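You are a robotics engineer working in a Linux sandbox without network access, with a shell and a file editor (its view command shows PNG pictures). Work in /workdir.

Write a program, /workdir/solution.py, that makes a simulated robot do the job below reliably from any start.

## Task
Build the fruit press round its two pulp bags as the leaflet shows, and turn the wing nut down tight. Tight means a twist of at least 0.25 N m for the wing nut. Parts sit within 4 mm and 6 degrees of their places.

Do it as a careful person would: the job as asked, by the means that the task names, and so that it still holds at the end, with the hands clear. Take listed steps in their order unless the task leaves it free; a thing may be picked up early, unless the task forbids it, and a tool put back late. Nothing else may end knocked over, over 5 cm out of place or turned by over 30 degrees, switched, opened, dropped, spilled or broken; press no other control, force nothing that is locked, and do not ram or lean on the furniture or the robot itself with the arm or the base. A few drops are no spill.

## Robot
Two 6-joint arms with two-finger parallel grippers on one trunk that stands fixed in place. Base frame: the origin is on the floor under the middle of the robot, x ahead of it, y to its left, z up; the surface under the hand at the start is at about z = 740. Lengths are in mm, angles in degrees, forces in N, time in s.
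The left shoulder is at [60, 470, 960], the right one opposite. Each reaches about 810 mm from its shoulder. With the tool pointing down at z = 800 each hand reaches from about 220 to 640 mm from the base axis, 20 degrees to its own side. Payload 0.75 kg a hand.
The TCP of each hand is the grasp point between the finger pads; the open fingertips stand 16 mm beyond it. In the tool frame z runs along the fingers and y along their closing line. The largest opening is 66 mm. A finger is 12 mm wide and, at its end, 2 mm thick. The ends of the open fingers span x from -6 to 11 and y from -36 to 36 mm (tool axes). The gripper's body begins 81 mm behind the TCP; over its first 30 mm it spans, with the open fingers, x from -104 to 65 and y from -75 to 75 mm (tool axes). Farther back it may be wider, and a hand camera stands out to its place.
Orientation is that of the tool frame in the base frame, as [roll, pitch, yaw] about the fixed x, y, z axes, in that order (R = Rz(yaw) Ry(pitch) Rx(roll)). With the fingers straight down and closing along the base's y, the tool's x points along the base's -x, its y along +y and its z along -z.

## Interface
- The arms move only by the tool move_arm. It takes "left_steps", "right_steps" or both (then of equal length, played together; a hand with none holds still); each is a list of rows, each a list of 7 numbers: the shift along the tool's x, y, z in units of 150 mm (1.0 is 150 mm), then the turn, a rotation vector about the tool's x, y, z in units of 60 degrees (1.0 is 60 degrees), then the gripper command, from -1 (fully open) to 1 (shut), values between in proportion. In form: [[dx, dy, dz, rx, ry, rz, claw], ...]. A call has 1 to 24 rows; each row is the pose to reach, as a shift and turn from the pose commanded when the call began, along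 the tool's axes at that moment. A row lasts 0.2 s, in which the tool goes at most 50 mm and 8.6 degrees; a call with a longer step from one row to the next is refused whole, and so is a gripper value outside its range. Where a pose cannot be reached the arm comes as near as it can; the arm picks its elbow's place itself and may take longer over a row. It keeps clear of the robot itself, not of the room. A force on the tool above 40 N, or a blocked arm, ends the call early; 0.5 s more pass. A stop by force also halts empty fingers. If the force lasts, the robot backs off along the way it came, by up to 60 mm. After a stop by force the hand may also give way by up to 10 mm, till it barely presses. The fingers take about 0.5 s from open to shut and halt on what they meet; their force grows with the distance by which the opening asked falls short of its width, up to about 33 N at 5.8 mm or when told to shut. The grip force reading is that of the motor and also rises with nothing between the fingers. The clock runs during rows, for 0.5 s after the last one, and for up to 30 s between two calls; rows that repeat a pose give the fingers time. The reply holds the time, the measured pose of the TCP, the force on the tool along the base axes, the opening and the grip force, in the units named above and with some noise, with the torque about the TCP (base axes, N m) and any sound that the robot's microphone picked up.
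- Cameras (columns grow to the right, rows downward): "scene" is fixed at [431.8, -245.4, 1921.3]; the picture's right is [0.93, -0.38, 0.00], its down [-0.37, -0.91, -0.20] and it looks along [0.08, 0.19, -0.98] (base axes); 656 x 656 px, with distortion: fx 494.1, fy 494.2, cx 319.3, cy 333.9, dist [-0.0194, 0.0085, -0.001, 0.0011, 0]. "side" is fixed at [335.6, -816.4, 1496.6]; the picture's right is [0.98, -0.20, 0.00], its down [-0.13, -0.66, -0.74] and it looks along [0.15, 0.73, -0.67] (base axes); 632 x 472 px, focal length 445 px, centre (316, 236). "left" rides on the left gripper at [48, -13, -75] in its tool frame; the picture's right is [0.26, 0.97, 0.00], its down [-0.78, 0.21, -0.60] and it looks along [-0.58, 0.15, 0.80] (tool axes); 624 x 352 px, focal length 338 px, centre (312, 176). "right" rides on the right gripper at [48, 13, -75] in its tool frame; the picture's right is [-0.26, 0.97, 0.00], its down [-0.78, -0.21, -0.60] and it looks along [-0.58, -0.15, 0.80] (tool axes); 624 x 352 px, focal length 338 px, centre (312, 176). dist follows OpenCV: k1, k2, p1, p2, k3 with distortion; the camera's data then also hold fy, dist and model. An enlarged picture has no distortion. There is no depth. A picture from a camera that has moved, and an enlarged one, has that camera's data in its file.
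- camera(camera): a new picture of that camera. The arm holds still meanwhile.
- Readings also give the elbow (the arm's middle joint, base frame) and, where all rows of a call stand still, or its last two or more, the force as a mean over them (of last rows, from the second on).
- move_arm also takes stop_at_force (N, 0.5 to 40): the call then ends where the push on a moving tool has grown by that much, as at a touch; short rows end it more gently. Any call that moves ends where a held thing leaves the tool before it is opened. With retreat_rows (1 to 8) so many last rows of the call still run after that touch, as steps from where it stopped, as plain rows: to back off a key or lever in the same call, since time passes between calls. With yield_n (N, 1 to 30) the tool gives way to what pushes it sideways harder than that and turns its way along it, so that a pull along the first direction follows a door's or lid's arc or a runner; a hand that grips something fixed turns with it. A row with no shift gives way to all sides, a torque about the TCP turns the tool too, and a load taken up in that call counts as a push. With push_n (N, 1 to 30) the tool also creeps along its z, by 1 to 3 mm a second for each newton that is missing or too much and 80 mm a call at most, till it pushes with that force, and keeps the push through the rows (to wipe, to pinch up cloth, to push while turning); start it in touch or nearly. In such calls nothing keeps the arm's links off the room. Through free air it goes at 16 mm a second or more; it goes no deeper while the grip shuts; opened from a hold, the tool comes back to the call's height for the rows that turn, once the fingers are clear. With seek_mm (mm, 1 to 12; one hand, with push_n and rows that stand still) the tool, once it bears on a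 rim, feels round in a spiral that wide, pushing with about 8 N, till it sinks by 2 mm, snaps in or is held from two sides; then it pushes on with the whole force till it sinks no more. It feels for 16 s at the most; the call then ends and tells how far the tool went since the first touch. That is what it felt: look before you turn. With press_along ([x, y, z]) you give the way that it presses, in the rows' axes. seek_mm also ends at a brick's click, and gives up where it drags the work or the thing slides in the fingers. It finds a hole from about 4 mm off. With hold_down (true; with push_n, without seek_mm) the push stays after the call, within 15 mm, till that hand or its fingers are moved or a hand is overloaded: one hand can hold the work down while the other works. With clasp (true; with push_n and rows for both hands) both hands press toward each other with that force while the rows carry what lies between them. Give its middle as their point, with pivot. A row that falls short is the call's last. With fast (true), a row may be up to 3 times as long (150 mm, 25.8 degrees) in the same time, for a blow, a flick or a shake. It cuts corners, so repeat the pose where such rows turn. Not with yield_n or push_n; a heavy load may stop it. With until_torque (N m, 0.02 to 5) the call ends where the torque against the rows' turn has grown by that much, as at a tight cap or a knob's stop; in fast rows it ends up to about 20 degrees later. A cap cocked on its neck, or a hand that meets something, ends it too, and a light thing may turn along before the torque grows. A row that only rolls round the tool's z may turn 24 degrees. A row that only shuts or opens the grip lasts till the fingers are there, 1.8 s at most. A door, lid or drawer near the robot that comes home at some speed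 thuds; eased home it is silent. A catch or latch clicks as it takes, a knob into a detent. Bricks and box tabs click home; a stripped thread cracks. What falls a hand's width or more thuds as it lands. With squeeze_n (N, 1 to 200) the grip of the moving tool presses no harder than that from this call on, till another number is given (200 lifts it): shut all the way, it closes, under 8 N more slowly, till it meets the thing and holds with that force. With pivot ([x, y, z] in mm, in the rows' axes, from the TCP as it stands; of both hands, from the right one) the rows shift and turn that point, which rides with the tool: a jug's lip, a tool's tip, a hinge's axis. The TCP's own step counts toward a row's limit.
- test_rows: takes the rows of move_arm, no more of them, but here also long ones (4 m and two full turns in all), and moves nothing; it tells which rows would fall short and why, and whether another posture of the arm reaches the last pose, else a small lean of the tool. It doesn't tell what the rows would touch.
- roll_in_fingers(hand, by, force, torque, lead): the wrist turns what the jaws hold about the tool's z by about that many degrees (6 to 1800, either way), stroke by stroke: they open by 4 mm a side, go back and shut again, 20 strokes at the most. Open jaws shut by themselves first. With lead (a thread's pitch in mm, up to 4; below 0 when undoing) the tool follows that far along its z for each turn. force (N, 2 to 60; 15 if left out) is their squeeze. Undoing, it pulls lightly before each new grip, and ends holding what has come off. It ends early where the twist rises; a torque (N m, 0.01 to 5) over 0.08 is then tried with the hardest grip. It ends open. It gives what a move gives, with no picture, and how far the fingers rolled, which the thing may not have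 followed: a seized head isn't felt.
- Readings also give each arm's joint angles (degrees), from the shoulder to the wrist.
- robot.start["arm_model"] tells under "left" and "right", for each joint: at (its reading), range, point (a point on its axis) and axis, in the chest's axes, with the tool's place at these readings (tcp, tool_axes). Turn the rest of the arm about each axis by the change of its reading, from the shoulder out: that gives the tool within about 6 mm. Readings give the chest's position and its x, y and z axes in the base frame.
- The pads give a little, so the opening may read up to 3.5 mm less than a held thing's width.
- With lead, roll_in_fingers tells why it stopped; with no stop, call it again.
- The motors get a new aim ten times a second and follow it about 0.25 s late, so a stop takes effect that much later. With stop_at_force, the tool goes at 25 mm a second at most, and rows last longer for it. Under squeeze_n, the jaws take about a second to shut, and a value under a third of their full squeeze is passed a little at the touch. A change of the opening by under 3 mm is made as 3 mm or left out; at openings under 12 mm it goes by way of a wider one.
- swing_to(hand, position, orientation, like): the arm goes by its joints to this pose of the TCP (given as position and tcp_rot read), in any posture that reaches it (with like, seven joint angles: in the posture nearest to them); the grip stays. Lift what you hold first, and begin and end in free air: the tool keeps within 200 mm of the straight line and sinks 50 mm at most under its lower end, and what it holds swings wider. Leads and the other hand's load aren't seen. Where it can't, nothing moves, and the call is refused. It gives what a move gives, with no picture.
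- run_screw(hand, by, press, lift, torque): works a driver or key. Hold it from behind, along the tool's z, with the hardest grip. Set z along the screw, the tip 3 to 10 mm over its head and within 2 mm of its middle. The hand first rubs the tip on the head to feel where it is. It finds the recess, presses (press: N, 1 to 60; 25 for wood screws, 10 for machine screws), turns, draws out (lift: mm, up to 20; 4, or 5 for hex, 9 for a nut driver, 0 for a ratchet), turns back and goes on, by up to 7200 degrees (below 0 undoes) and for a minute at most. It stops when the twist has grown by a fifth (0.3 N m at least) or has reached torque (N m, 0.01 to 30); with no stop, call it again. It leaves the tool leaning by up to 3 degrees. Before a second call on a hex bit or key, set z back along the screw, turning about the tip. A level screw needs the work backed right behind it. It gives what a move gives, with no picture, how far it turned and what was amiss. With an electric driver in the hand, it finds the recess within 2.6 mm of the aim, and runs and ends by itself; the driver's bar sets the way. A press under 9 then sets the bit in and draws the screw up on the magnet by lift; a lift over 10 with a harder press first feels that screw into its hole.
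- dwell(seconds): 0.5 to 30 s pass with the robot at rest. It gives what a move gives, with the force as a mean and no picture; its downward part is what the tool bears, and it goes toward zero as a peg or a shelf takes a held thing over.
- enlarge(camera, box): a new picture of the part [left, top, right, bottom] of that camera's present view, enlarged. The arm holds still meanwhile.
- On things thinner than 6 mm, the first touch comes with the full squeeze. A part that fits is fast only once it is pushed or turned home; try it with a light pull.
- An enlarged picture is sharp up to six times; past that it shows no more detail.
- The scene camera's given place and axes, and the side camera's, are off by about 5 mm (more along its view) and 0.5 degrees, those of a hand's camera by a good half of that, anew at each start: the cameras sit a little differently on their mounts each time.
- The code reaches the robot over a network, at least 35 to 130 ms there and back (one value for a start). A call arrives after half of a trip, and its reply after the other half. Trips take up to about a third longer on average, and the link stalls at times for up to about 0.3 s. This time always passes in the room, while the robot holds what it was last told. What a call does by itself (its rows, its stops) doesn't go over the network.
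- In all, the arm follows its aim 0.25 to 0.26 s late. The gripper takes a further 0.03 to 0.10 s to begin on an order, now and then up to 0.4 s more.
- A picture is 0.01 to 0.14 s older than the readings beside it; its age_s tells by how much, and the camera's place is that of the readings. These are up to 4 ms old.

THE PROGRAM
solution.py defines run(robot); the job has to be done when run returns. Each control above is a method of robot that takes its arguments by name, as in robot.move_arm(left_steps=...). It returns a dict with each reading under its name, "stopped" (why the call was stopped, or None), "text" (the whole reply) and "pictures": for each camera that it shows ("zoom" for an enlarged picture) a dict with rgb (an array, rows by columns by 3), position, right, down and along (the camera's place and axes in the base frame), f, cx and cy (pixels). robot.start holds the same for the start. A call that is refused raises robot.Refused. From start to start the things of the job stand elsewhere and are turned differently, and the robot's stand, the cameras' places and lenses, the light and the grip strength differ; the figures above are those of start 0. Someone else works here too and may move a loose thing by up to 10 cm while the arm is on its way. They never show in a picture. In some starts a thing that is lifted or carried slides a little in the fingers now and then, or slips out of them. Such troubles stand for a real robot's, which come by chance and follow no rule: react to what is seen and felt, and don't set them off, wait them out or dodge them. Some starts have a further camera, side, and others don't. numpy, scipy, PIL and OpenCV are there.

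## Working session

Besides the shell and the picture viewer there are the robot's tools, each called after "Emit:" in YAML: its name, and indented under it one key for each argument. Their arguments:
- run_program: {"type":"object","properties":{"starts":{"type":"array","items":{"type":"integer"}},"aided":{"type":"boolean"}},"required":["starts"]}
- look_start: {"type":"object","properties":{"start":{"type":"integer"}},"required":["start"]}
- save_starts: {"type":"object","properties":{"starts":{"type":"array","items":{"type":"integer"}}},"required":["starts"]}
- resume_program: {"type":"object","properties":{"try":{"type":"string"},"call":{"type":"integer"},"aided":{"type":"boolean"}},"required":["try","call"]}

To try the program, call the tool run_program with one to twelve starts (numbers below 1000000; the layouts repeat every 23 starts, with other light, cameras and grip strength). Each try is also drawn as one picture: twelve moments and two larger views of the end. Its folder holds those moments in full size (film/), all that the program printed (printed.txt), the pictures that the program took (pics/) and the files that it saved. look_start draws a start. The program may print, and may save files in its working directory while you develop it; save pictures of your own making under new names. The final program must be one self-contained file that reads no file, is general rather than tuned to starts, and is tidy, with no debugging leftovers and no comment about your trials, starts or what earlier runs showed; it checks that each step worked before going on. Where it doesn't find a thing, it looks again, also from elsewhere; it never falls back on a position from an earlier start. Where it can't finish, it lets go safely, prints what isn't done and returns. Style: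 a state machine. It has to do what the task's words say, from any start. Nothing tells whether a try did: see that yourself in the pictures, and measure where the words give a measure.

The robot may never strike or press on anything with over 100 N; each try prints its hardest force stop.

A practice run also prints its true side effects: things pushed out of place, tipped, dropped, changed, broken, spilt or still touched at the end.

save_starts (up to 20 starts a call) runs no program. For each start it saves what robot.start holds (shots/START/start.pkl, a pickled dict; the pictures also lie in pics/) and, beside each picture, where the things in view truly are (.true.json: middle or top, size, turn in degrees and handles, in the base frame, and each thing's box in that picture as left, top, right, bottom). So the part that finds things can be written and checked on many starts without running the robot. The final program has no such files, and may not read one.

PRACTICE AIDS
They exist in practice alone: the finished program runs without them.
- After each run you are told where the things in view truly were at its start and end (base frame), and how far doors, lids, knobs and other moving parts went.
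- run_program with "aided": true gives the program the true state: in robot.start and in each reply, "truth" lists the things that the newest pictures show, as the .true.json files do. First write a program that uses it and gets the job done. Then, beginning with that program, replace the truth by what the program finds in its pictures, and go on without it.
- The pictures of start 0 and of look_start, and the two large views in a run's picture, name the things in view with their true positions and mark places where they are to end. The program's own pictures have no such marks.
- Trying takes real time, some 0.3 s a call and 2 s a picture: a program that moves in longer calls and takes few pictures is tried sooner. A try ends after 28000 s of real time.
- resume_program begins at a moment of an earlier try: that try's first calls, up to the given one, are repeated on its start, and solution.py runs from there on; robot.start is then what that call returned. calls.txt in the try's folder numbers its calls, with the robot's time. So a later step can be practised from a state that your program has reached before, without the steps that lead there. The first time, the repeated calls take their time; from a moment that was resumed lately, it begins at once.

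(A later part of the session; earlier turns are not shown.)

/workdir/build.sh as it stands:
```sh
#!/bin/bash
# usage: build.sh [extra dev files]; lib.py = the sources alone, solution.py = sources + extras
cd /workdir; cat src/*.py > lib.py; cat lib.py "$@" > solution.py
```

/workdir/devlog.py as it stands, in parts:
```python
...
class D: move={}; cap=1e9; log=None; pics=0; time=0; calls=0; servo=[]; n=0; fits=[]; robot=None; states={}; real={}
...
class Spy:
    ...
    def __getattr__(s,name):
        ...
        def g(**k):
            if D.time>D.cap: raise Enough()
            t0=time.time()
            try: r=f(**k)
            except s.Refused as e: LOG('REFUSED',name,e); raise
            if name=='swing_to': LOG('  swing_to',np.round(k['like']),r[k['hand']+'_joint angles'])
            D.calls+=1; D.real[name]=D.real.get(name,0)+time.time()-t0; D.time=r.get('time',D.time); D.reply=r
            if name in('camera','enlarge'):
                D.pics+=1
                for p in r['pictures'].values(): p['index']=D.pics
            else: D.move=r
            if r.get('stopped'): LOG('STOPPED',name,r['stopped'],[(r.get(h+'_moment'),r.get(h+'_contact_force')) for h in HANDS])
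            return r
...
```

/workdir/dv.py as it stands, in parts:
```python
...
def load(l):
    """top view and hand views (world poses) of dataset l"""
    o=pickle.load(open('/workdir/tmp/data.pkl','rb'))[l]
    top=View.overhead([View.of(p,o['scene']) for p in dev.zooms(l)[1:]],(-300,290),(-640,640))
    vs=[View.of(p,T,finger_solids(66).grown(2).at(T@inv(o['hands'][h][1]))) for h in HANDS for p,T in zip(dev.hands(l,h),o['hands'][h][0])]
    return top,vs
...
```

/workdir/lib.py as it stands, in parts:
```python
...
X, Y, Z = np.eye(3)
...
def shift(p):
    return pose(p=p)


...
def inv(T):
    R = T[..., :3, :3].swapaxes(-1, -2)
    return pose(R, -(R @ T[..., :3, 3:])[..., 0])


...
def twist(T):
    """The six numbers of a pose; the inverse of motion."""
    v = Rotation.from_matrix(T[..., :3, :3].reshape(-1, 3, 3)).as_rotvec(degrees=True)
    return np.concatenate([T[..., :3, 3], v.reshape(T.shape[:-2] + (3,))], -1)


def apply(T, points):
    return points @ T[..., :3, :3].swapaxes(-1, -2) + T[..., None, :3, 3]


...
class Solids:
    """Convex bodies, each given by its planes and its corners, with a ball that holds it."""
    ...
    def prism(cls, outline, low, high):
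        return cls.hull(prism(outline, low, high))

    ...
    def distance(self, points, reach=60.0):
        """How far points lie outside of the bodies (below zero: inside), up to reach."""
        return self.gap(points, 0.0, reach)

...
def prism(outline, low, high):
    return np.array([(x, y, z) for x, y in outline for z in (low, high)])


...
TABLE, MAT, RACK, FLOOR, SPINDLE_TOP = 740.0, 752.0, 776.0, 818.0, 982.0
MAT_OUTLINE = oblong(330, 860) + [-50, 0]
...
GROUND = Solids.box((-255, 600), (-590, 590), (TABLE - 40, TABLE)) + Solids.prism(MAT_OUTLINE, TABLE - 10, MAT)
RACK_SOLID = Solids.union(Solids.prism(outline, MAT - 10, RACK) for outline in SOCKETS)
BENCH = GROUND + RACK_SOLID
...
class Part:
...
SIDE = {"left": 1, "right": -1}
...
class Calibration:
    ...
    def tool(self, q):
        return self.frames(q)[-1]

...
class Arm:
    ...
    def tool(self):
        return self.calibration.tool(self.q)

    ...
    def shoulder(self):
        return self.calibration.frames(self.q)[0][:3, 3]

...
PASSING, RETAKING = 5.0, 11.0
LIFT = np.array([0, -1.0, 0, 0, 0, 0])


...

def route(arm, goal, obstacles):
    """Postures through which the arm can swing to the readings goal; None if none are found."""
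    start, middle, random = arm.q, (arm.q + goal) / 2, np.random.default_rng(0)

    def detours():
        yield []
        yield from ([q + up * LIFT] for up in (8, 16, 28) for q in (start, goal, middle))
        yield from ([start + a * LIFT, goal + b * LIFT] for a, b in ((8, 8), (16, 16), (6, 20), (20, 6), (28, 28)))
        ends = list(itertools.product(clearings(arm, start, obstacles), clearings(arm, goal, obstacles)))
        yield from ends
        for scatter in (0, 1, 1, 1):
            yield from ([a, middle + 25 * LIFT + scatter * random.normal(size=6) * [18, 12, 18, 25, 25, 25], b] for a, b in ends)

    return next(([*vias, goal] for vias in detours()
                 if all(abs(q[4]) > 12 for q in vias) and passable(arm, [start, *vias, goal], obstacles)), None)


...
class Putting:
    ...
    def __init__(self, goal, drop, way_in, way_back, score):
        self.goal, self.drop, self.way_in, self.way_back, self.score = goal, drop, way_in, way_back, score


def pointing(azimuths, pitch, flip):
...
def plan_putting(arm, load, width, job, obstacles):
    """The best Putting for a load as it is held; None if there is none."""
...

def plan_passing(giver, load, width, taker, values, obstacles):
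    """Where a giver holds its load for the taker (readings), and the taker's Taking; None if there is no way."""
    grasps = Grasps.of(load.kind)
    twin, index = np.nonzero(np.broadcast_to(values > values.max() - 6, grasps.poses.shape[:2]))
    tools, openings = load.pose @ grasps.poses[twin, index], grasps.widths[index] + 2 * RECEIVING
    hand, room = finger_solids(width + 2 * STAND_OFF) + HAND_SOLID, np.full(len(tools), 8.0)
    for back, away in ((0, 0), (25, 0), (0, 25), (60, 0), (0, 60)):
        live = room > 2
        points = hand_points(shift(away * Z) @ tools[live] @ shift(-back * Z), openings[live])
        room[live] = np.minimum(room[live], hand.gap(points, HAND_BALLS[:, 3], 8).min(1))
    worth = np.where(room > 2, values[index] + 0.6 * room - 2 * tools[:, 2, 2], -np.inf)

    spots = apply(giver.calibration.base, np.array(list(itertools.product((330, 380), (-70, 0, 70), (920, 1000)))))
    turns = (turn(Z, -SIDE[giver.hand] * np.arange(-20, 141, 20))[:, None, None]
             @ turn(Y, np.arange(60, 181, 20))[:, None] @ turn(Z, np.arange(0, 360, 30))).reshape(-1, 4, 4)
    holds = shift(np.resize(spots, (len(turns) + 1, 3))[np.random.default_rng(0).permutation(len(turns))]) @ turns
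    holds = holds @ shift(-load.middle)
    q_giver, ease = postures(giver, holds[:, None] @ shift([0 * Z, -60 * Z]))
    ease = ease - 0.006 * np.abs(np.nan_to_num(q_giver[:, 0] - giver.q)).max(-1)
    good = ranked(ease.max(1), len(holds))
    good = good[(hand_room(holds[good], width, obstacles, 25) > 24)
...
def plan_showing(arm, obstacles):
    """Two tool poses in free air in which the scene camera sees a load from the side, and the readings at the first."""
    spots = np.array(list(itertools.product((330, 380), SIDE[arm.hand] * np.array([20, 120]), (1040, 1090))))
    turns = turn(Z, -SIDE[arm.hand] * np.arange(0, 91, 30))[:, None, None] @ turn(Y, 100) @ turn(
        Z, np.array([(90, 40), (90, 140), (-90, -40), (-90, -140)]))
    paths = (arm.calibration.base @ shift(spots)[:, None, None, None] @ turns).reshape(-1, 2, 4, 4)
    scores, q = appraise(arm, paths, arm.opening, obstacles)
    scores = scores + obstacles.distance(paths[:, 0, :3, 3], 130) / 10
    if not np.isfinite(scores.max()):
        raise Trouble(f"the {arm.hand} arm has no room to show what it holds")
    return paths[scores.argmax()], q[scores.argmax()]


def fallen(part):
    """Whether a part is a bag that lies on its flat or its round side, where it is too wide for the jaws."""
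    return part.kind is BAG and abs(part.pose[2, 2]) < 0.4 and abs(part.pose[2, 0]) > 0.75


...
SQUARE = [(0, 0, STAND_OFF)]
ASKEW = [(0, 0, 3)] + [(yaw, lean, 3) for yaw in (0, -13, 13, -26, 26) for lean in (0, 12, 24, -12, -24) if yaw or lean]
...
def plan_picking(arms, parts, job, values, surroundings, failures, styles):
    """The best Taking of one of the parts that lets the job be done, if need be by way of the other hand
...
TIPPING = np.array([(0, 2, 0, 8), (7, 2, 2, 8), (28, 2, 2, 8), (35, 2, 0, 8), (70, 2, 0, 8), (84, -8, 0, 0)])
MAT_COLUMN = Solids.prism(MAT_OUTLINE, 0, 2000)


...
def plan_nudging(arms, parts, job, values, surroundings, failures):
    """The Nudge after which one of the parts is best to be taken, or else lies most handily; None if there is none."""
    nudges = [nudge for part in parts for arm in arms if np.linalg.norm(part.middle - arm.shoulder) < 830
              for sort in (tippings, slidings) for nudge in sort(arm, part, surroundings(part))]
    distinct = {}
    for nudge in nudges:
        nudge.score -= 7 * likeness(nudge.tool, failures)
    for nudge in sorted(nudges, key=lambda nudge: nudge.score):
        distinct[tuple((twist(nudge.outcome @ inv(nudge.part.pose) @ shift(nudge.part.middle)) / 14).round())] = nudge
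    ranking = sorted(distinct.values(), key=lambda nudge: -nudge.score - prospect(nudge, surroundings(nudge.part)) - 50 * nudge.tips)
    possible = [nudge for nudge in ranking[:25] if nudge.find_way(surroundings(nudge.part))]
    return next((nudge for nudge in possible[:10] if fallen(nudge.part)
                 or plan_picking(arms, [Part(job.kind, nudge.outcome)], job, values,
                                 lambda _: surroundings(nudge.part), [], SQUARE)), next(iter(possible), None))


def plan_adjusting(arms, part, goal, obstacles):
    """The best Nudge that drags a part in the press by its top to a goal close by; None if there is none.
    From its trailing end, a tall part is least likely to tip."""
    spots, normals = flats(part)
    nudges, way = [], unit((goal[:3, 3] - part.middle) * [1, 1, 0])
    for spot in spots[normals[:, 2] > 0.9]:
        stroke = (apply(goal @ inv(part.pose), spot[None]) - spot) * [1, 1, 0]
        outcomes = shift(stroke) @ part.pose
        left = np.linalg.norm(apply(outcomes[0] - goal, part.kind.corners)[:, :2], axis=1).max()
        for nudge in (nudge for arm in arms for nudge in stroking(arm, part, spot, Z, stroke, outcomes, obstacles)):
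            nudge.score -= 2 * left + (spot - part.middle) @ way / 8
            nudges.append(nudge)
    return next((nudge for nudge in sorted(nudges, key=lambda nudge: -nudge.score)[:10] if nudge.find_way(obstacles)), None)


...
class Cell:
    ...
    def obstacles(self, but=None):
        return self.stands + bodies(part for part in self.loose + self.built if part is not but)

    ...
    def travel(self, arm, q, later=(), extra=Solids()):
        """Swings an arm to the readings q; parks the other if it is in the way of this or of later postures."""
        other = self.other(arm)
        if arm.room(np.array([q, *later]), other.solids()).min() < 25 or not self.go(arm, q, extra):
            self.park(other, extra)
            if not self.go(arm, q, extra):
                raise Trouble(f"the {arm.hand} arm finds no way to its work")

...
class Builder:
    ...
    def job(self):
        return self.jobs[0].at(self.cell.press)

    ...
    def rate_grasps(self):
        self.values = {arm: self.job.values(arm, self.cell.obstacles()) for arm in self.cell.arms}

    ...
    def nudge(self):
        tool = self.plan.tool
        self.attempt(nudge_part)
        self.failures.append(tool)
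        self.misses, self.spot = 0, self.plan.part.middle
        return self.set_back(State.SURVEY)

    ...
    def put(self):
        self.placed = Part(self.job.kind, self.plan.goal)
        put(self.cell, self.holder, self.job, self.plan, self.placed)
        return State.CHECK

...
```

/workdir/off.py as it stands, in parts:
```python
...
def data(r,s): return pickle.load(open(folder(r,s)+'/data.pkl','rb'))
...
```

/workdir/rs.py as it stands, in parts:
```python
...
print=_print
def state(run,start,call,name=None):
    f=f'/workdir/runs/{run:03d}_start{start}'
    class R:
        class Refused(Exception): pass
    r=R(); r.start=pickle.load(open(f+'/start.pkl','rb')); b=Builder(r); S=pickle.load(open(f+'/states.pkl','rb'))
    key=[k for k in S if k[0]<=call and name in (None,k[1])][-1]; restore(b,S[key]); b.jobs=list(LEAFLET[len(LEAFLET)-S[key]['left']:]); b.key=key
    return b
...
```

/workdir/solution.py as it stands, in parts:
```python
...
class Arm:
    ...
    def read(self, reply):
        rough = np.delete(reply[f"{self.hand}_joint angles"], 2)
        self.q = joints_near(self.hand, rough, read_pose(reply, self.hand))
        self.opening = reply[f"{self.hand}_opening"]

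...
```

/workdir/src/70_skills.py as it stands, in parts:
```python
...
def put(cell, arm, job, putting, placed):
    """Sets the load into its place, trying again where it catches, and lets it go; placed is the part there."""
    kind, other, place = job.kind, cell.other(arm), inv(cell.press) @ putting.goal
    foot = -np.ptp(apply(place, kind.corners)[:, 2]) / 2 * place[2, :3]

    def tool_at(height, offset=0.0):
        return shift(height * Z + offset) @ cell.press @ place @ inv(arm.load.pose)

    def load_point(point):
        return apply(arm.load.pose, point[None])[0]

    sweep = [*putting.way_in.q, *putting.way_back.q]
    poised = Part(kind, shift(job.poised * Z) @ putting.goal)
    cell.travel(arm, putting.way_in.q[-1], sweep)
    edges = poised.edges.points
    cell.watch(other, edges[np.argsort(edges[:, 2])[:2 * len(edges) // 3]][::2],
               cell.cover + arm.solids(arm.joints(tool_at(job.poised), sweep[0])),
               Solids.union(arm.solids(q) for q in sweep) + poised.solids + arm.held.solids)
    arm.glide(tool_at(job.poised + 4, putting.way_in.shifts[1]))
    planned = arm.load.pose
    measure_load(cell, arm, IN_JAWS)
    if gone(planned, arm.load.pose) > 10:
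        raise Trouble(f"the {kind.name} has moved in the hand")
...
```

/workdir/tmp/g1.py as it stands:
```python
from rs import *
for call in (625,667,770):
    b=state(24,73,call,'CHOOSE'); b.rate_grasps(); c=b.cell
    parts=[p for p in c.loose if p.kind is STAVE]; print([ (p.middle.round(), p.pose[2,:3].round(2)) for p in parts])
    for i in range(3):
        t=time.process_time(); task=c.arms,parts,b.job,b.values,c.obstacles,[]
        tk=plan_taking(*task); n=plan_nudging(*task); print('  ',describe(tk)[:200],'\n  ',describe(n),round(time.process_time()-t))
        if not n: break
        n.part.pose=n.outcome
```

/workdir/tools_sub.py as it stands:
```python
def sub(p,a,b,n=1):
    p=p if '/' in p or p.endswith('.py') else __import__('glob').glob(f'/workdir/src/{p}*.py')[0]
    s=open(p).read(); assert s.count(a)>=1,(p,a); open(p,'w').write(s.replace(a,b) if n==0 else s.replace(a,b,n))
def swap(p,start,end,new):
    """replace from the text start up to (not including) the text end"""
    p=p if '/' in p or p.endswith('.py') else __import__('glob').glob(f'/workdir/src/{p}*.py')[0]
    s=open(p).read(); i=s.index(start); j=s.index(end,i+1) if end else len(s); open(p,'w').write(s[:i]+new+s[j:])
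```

```bash
cd /workdir && sed -n 1,144p src/35_finder.py
```

```text
# ---------------------------------------------------------------- finding the parts

def on_bench(points):
    return (points[..., 0] > -262) & (points[..., 0] < 300) & (np.abs(points[..., 1]) < 560)


def fit_part(kind, T, views, cover, sigmas=(3, 3, 3, 5, 5, 4), coarse=(4, 3, 2), count=200):
    views = [view for view in views if view.inside(view.project(T[:3, 3]), -60)]
    fit = Fit(kind.edges, T, views, shift(T[:3, 3]), spread(sigmas), cover, kind.core)
    return fit.solve(coarse, count=count, keep=2)


def tinted(part, views, cover):
    """The share of a part's faces that show its colour."""
    points, normals = apply(part.pose, part.kind.points), part.kind.normals @ part.pose[:3, :3].T
    cover, matches = cover + part.solids.grown(-1), [[False]]
    for view in views:
        good = ((unit(view.eye - points) * normals).sum(1) > 0.3) & view.inside(view.project(points))
        good[good] = ~(view.cover + cover).hide(points[good], view.eye)
        matches.append(part.kind.matches(view, points[good]))
    return np.concatenate(matches).mean()


class Finder:
    """Explains the edges in an overhead view and some close views by parts, one after the other."""
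    SURE, LIKELY = 0.58, 0.46

    def __init__(self, top, views, built):
        self.top, self.views, self.parts = top, [top, *views], []
        self.solids, self.doubtful = Solids(), []
        self.claimed = [np.zeros(view.size[::-1], np.uint8) for view in self.views]
        self.claim(BENCH_EDGES + OTHER_EDGES, bodies(built))
        for part in built:
            self.accept(part)

    def claim(self, edges, cover):
        for view, mask in zip(self.views, self.claimed):
            shown = edges[view.shown(edges, (RACK_SOLID + cover).grown(-1))]
            ends = view.project(shown.points[:, None] + shown.halves[:, None] * [[1], [-1]])
            cv2.polylines(mask, ends.round().astype(np.int32), False, 1, 3)

    def accept(self, part):
        self.parts.append(part)
        self.solids += part.solids
        self.claim(part.edges, self.solids)

    def lacking(self, kind):
        return kind.count - sum(part.kind is kind for part in self.parts)

    def oddness(self, kind, poses):
        """By how many mm a part would sink into the ground, float, or lean out over what it rests on."""
        points = apply(poses, kind.outline)
        gaps = (BENCH + self.solids).distance(points, 30)
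        lowest = np.maximum(gaps.min(-1, keepdims=True), 0)
        reach = np.where((gaps < lowest + 6)[..., None], (points - poses[..., None, :3, 3]) @ AROUND[::2].T, -60).max(-2)
        return (np.maximum(-GROUND.distance(points, 0).min(-1) - 1, 0) + 0.5 * np.maximum(lowest[..., 0] - 1, 0)
                + 0.7 * np.maximum(-reach.min(-1) - 4, 0))

    def guesses(self, kind, most):
        """Likely poses of a kind of part among the edges that nothing explains yet, the best first."""
        views = [view.without(mask) for view, mask in zip(self.views, self.claimed)]
        top, random = views[0], np.random.default_rng(most)
        edges = kind.edges[random.permutation(len(kind.edges))[:70]]
        results = []
        for order, rest in enumerate(kind.rests):
            alike = (angle_between(kind.twins[:, :3, :3] @ rest[2, :3], rest[2, :3]) < 1).sum()
            poses = turn(Z, np.arange(0, 360 / alike, 7.5)) @ rest
            if rest[2, 3] > MAT + 55:
                found = top.scan(kind.edges, poses, 300, level=1, tile=64)
                scatter, heights, tries = [2, 2, 0, 1.5, 1.5, 9], [0, -12], 4 * most
            else:
                found = top.scan(kind.edges, poses, 300)
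                scatter, heights, tries = [1.5, 1.5, 0, 7, 7, 3], [0, -12, 0, -5, 10, -12, -3, 24, 5, 16], most
            plausible = (T for T in found[on_bench(found[:, :3, 3])]
                         if kind.matches(top, apply(T, kind.points[::6])).mean() > 0.3
                         and self.solids.hide(apply(T, kind.points[::6]), top.eye).mean() < 0.7)
            for T in itertools.islice(plausible, tries):
                ray = (top.eye - T[:3, 3]) / (top.eye - T[:3, 3])[2]
                change = random.normal(size=(120, 6)) * scatter * (random.random((120, 6)) < 0.45)
                change[:10] = 0
                change[:, :3] += np.outer(np.resize(heights, 120), ray)
                trials = shift(T[:3, 3]) @ motion(change) @ pose(T[:3, :3])
                support, count = np.sum([view.rate(edges, trials, 3, True) for view in views
                                         if view is top or view.sees(T[:3, 3], self.parts[0].solids)], axis=0)
                score = support / (count + 15) - 0.012 * self.oddness(kind, trials) - 0.01 * order
                results.append((score.max(), trials[score.argmax()]))
        return [T for _, T in sorted(results, key=lambda result: -result[0])]

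    def judge(self, part):
        """How well a part explains edges that nothing else does; zero if it cannot be there."""
        cover = RACK_SOLID + self.solids
        if ((GROUND + self.solids).distance(part.points, 0).clip(-6, -2).mean() < -2.25
                or (RACK_SOLID.distance(part.points, 0) < -3).mean() > 0.3 or tinted(part, self.views, cover) < 0.55):
            return 0.0
        edges, support, count = part.edges, 0.0, 5.0 + len(self.views) / 1.5
        for view, mask in zip(self.views, self.claimed):
            shown = edges[view.shown(edges, cover + part.core)]
            if len(shown):
                u, v = view.project(shown.points).round().astype(int).T
                weight = 1 - 0.9 * mask[v, u]
                support, count = support + weight @ view.probe(shown, 0.7)[2], count + weight.sum()
        return support / count / part.kind.contrast - 0.01 * self.oddness(part.kind, part.pose)

    def consider(self, kind, T, *scope):
        """Fits a part from a rough pose, and accepts it or keeps it in mind."""
        part = Part(kind, fit_part(kind, T, self.views, RACK_SOLID + self.solids, *scope).pose)
        part.quality = self.judge(part)
        (self.accept if part.quality > self.SURE else self.doubtful.append)(part)
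        return part.quality > self.SURE

    def seek(self, kind, most, patience):
        for T in self.guesses(kind, most):
            if not self.lacking(kind) or patience <= 0:
                break
            if self.solids.grown(3).hide(apply(T, kind.points[::4]), self.top.eye).mean() < 0.75:
                patience -= not self.consider(kind, T)

    def find(self, hints):
        """All the loose parts that show. Hints are parts as they lay before; those that the close views
        do not show are taken to lie there still."""
        first = len(self.parts)
        for part in sorted(hints, key=lambda part: -part.quality):
            if self.lacking(part.kind):
                if part.quality and sum(view.sees(part.middle, bodies(self.parts[:first])) for view in self.views[1:]) < 2:
                    self.accept(part)
                else:
                    self.consider(part.kind, part.pose, (1.5, 1.5, 1, 1.5, 1.5, 2))
        for most, kind in itertools.product((6, 12, 24), KINDS):
            if self.lacking(kind):
                self.seek(kind, most + 2 * self.lacking(kind), most // 2 + self.lacking(kind))
                for part in sorted(self.doubtful, key=lambda part: (part.kind is not kind, -part.quality))[:3]:
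                    if part.kind is kind and self.lacking(kind) and most > 6:
                        self.doubtful.remove(part)
                        self.consider(kind, part.pose, (7, 7, 7, 11, 11, 9), (7, 5, 3, 2), 720)
        while self.doubtful:
            for part in self.doubtful:
                part.quality = self.judge(part) if self.lacking(part.kind) else 0
            self.doubtful = sorted((part for part in self.doubtful if part.quality > self.LIKELY),
                                   key=lambda part: part.quality)
            if self.doubtful:
                self.accept(self.doubtful.pop())
        return self.parts[first:]
```

```bash
cd /workdir && cat > tmp/ed.py <<'EOF'
from tools_sub import *
sub('20','RACK_SOLID = ','MAT_COLUMN = Solids.prism(MAT_OUTLINE, 0, 2000)\nRACK_SOLID = ')
sub('52','MAT_COLUMN = Solids.prism(MAT_OUTLINE, 0, 2000)\n','')
sub('35','''def fit_part(''','''def grounded(part):
    """The part resting on the ground, if it seems to float just above it."""
    points = apply(part.pose, part.kind.dots)
    gap = (points[:, 2] - np.where(MAT_COLUMN.distance(points) < -2, MAT, TABLE)).min()
    return Part(part.kind, shift(-gap * (0 < gap < 5) * Z) @ part.pose, part.quality)


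def fit_part(''')
sub('35','        return self.parts[first:]','        return [grounded(part) for part in self.parts[first:]]')
swap('52','''    return next((nudge for nudge in possible[:10] if fallen''','def plan_adjusting','''
    def taking_after(nudge, styles):
        return plan_picking(arms, [Part(job.kind, nudge.outcome)], job, values, lambda _: surroundings(nudge.part), [], styles)

    return (next((nudge for nudge in possible[:10] if fallen(nudge.part) or taking_after(nudge, SQUARE)), None)
            or max(possible[:16], key=lambda nudge: getattr(taking_after(nudge, ASKEW), "score", -np.inf), default=None))


''')
EOF
PYTHONPATH=. python tmp/ed.py && ./build.sh && sed -i 's/    parts=\[p for p in c.loose if p.kind is STAVE\]; print/    c.loose=[grounded(p) for p in c.loose]; parts=[p for p in c.loose if p.kind is STAVE]; print/; s/range(3)/range(2)/' tmp/g1.py && timeout 550 ./py tmp/g1.py
```

```text
[(array([-231.,  131.,  748.]), array([ 1. , -0.1, -0. ]))]
   take stave[-231.  131.  748.] right w30 pad[  3.   0. -24.] dir[-0.03, 0.55, -0.83] q[  62.   54.   68. -140.  -33.  -76.] way[ 29. -21. 109.] then None score 0.9 skew 29 
   nudge top stave[-231.  131.  748.] left tip[-225.  169.  762.] dir[0.0, 0.0, -1.0] stroke[-12.  -4.   0.] to[-244.  127.  748.] score 4.5 79
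   take stave[-244.  127.  748.] left w30 pad[ -0.   0. -42.] dir[-0.2, -0.58, -0.79] q[  39.   30.  125.   70.   37. -146.] way[14. 40. 55.] then right score 6.2 skew 26 
   nudge top stave[-244.  127.  748.] left tip[-245.  177.  762.] dir[-0.19, -0.08, -0.98] stroke[ 0. 55.  0.] to[-244.  182.  748.] score 3.4 83
[(array([-233.,  132.,  749.]), array([ 1. , -0.1, -0.1]))]
   take stave[-233.  132.  749.] right w30 pad[  3.   0. -24.] dir[-0.11, 0.68, -0.72] q[  60.   54.   72. -112.  -31.   76.] way[ 18. -59.  33.] then None score 2.3 skew 29 
   nudge top stave[-233.  132.  749.] left tip[-234.  182.  764.] dir[-0.15, -0.14, -0.98] stroke[-9. 29.  0.] to[-242.  161.  749.] score 4.1 76
   take stave[-242.  161.  749.] left w30 pad[ -0.   0. -52.] dir[-0.19, -0.57, -0.8] q[  33.   27.  130. -112.  -37.   28.] way[22. 54. 39.] then right score 6.4 skew 26 
   nudge top stave[-242.  161.  749.] left tip[-244.  211.  764.] dir[-0.15, -0.14, -0.98] stroke[ -0. -85.   0.] to[-242.   76.  749.] score 2.7 82
[(array([-234.,  132.,  746.]), array([ 1., -0., -0.]))]
   take stave[-234.  132.  746.] right w30 pad[ 3. -0.  1.] dir[-0.08, 0.76, -0.64] q[ 58.  51.  85. -81. -29.  40.] way[ 13. -41.  55.] then None score -2.4 skew 35 
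   nudge top stave[-234.  132.  746.] left tip[-235.  183.  758.] dir[-0.15, -0.14, -0.98] stroke[-9. 29.  0.] to[-243.  161.  746.] score 4.1 74
   take stave[-243.  161.  746.] right w30 pad[ 2. -0. 54.] dir[-0.27, 0.59, -0.76] q[ 56.  51.  77.  64.  39. -98.] way[ 0.  0. 70.] then None score 5.1 skew 26 
   nudge top stave[-243.  161.  746.] left tip[-244.  211.  758.] dir[-0.15, -0.14, -0.98] stroke[  -0. -120.    0.] to[-243.   41.  746.] score 1.8 80
```

```bash
cd /workdir && sed -i 's/MAT_COLUMN.distance(points) < -2, MAT/MAT_COLUMN.distance(points) < -5, MAT/' src/35_finder.py && W=200 ./st 24 60 700 1100 | head -24; grep -n "def distance" -A22 src/10_geometry.py | head -50
```

```text
932s c705 PICK bag[112 -371 796] right w39 pad[0 0 31] dir[0.18,-0.05,-0.98] q[20 52 50 -7 67 41] then left score 8.1 skew 0
949s c716 STOPPED row 7 (right hand): the held thing left the tool
949s c716 PRINT PICK: the right arm stopped: stopped in row 7 (right hand): the held thing left the tool
950s c717 SURVEY bag 
979s c741 PICK bag[109 -245 796] right w39 pad[0 0 31] dir[0.65,-0.42,-0.64] q[43 63 45 -55 67 -81] then left score 6.4 skew 0
999s c756 HAND_OVER bag[-191 -74 920] left w38 pad[-0 -15 -31] dir[-0.01,-1.0,-0.01] q[40 31 122 126 71 -159] then None score 0.2 skew 0
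1028s c776 PUT [31 0 861] drop 36 q[26 39 51 37 71 110] score 1.0
1060s c804 NUDGE top bag[160 -308 761] right tip[160 -308 800] dir[0.59,0.02,-0.81] stroke[71 -97 0] to[231 -405 761] score 0.7
1086s c820 SURVEY bag 
1124s c845 NUDGE TIP bag[233 -401 760] right tip[216 -417 789] dir[0.47,0.42,-0.78] stroke[-63 -56 -0] to[189 -440 778] score 3.0
1149s c857 SURVEY bag 
1175s c880 PICK bag[196 -438 781] right w37 pad[-1 21 33] dir[0.52,-0.58,-0.63] q[26 65 43 -55 65 -81] then None score 8.9 skew 0
1193s c893 PUT [-31 0 861] drop 36 q[40 48 42 -136 -63 -60] score 1.2
1195s c894 STOPPED row 6 (right hand): the held thing left the tool
1195s c894 PRINT PUT: the right arm stopped: stopped in row 6 (right hand): the held thing left the tool
1220s c911 PRINT CHECK: the bag does not sit right
1220s c911 PRINT CHOOSE: no bag can be taken
1238s c912 SURVEY bag 
1311s c967 PRINT CHOOSE: no bag can be taken
1316s c968 SURVEY bag 
1378s c1021 PRINT CHOOSE: no bag can be taken
1383s c1022 SURVEY bag 
1452s c1077 PRINT CHOOSE: no bag can be taken
1456s c1078 SURVEY bag 
163:    def distance(self, points, reach=60.0):
164-        """How far points lie outside of the bodies (below zero: inside), up to reach."""
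165-        return self.gap(points, 0.0, reach)
166-
167-    def gap(self, points, radii, most):
168-        """How far balls about the points are from the bodies, up to most."""
169-        result = np.broadcast_to(radii + most, points.shape[:-1]).astype(np.float32).ravel()
170-        columns = np.ones((4, len(result)), np.float32)
171-        columns[:3] = points.reshape(-1, 3).T
172-        apart = np.maximum(columns[:3].min(1, initial=1e6) - self.balls[:, :3],
173-                           self.balls[:, :3] - columns[:3].max(1, initial=-1e6))
174-        near = np.linalg.norm(np.maximum(apart, 0), axis=1) < self.balls[:, 3] + np.max(radii) + most
175-        for planes, sides in zip(self.planes[near].astype(np.float32), self.sides[near]):
176-            np.minimum(result, (planes[:sides] @ columns).max(0), out=result)
177-        return result.reshape(points.shape[:-1]) - radii
178-
179-    def hide(self, points, eye):
180-        """Which of the points cannot be seen from the eye."""
181-        rays = points - eye
182-        length = np.linalg.norm(rays, axis=1, keepdims=True)
183-        towards = self.balls[:, :3] - eye
184-        along = rays / length @ towards.T
185-        radius = self.balls[:, 3]
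```

```bash
cd /workdir && cat > tmp/ed.py <<'EOF'
from tools_sub import *
sub('50','LIFT = np.array([0, -1.0, 0, 0, 0, 0])\n','''# Changes of the joints that raise the hand, and that draw it in toward the shoulder.
LIFT, FOLD = np.array([[0, -1.0, 0, 0, 0, 0], [0, -0.9, 1.6, 0, -0.7, 0]])
''')
swap('50','def route(','    def detours','''def hazard(arm, corners):
    """What is at stake if the load falls between postures: the more, the longer it is high up or off the mat."""
    q = np.vstack([np.linspace(a, b, 8) for a, b in zip(corners, corners[1:])])
    places = (arm.calibration.tool(q) @ arm.load.pose)[:, :3, 3]
    harm = places[:, 2] - MAT + 3 * (MAT_COLUMN.distance(places, 300) + 40).clip(0)
    return harm[1:] @ np.linalg.norm(np.diff(places, axis=0), axis=1)


def route(arm, goal, obstacles):
    """Postures through which the arm can swing to the readings goal; None if none are found."""
    start, middle, random = arm.q, (arm.q + goal) / 2, np.random.default_rng(0)
    simple = [[], *([q + up * LIFT] for up in (8, 16, 28) for q in (start, goal, middle)),
              *([start + a * LIFT, goal + b * LIFT] for a, b in ((8, 8), (16, 16), (6, 20), (20, 6), (28, 28)))]
    if arm.load:
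        simple += [[q + up * LIFT + near * FOLD, *last] for q in (start, middle) for up in (0, 7, 14) for near in (12, 25)
                   for last in ([], [goal + 7 * LIFT])]
        simple.sort(key=lambda vias: hazard(arm, [start, *vias, goal]))

''')
swap('50','        yield []\n','        ends = ','        yield from simple\n')
sub('50','''    spots = apply(giver.calibration.base, np.array(list(itertools.product((330, 380), (-70, 0, 70), (920, 1000)))))''','''    spots = over_mat(giver, (-70, 0, 70), (920, 1000))''')
sub('50','''    spots = np.array(list(itertools.product((330, 380), SIDE[arm.hand] * np.array([20, 120]), (1040, 1090))))''','''    spots = over_mat(arm, SIDE[arm.hand] * np.array([20, 120]), (1040, 1090))''')
sub('50','''    paths = (arm.calibration.base @ shift(spots)[:, None, None, None] @ turns).reshape(-1, 2, 4, 4)''','''    paths = (shift(spots)[:, None, None, None] @ turns).reshape(-1, 2, 4, 4)''')
sub('50','def plan_passing(','''def over_mat(arm, ys, zs):
    """Spots between the robot and the press from which a part would fall onto the mat; ys are from the robot's middle."""
    trunk = apply(arm.calibration.base, 330 * X[None])[0]
    return np.array(list(itertools.product(max(trunk[0], -185) + np.array([0, 45]), trunk[1] + np.array(ys), zs)))


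def plan_passing(''')
sub('50','''        self.goal, self.drop, self.way_in, self.way_back, self.score = goal, drop, way_in, way_back, score
''','''        self.goal, self.drop, self.way_in, self.way_back, self.score = goal, drop, way_in, way_back, score
        self.sweep = [*way_in.q, *way_back.q]
''')
sub('70','''    sweep = [*putting.way_in.q, *putting.way_back.q]
    poised = Part(kind, shift(job.poised * Z) @ putting.goal)
    cell.travel(arm, putting.way_in.q[-1], sweep)
''','''    sweep, poised = putting.sweep, Part(kind, shift(job.poised * Z) @ putting.goal)
''')
sub('70','''"""Sets the load into its place, trying again where it catches, and lets it go; placed is the part there."""''','''"""From the outer end of its way in, an arm sets the load into its place, trying again where it catches,
    and lets it go; placed is the part there."""''')
sub('80','''        self.placed = Part(self.job.kind, self.plan.goal)
''','''        self.cell.travel(self.holder, self.plan.way_in.q[-1], self.plan.sweep)
        self.placed = Part(self.job.kind, self.plan.goal)
''')
EOF
PYTHONPATH=. python tmp/ed.py && ./build.sh && cat > tmp/g2.py <<'EOF'
from rs import *
import glob
# how the routes of loaded arms change; press positions in the base frame
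for run,start,call in ((24,60,893),(24,60,776),(24,48,1000),(24,56,900)):
    b=state(run,start,call,'PUT'); b.rate_grasps(); c=b.cell; arm=b.holder
    p=plan_putting(arm,arm.load,arm.width,b.job,c.obstacles()); t=time.process_time()
    r=route(arm,p.way_in.q[-1],c.obstacles()+GROUND); t=time.process_time()-t
    q=np.vstack([np.linspace(a,b_,5)[:-1] for a,b_ in zip([arm.q,*r],r)]+[r[-1]])
    print(b.key,arm.load.kind.name,len(r),f'{t:.1f}s',(arm.calibration.tool(q)@arm.load.pose)[:,:3,3].round().astype(int).tolist())
o=pickle.load(open('/workdir/tmp/data.pkl','rb'))
print([twist(inv(o[l]['hands']['left'][2].base))[[0,1,5]].round().astype(int).tolist() for l in range(23)])
EOF
timeout 200 ./py tmp/g2.py
```

```text
(893, 'PUT') bag 3 0.1s [[194, -436, 858], [182, -436, 859], [165, -437, 859], [142, -440, 856], [115, -444, 852], [199, -270, 964], [150, -91, 1062], [25, 19, 1093], [-91, 34, 1067], [-89, 36, 1046], [-87, 38, 1026], [-86, 39, 1005], [-85, 39, 984]]
(776, 'PUT') bag 3 0.4s [[-194, -74, 917], [-192, -75, 952], [-193, -75, 987], [-195, -73, 1022], [-199, -69, 1056], [-182, -76, 1095], [-140, -58, 1106], [-66, -10, 1113], [25, 73, 1144], [35, 69, 1105], [44, 67, 1065], [49, 65, 1025], [52, 64, 984]]
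(994, 'PUT') board 3 0.2s [[-61, -178, 839], [-51, -172, 898], [-47, -169, 958], [-50, -171, 1018], [-59, -176, 1077], [-30, -106, 1112], [-23, -49, 1158], [-39, -10, 1208], [-80, 6, 1251], [-68, 35, 1180], [-60, 55, 1106], [-55, 66, 1029], [-54, 70, 952]]
(874, 'PUT') bag 2 0.1s [[6, -470, 858], [6, -408, 898], [-5, -348, 937], [-27, -291, 975], [-59, -241, 1012], [-44, -170, 1013], [-43, -97, 1009], [-57, -26, 999], [-85, 39, 984]]
[[521, -19, 0], [567, 25, 0], [507, -30, 0], [534, 86, 1], [502, -27, -1], [560, -67, 0], [520, -12, 0], [515, -23, 0], [522, 95, 0], [525, -13, 2], [521, -16, 2], [520, -24, 0], [516, -16, 1], [573, 68, 0], [508, 83, 0], [522, -12, 0], [518, -26, 1], [527, -12, 0], [537, -6, 0], [523, -20, 0], [561, 25, 0], [517, 74, 0], [513, 69, 1]]
```

```bash
cd /workdir && sed -i "s/            if r.get('stopped'): LOG('STOPPED'/            for w in ('short','reach','itself','near as','cannot','could not'):\n                if name in('move_arm','swing_to') and w in r.get('text','') and not r.get('stopped'): LOG('TEXT',r['text'][max(0,r['text'].index(w)-80):r['text'].index(w)+120].replace('\\\\n',' ')); break\n            if r.get('stopped'): LOG('STOPPED'/" devlog.py && grep -n "TEXT" devlog.py && ./build.sh && (time timeout 560 ./py mock.py 9 13) 2>&1 | tail -20
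```

```text
26:                if name in('move_arm','swing_to') and w in r.get('text','') and not r.get('stopped'): LOG('TEXT',r['text'][max(0,r['text'].index(w)-80):r['text'].index(w)+120].replace('\n',' ')); break
9: sim 1202s pics 428 calls 1070 cpu 70 | The press is built and the wing nut is tight.
13: sim 1167s pics 407 calls 1037 cpu 66 | CHOOSE: no stave is in view | EXAMINE: the bag does not show clearly in the hand | The press is built and the wing nut is tight.

real	1m12.567s
user	2m16.614s
sys	0m1.167s
```

```bash
cd /workdir && cp -r src tmp/src_v7 && cat > tmp/m_exp.py <<'EOF'
def main(b):
    D.cap=2500
    b.run()
EOF
./build.sh devlog.py tmp/m_exp.py && python -c "import ast;ast.parse(open('solution.py').read())"
```

```text
(no output)
```

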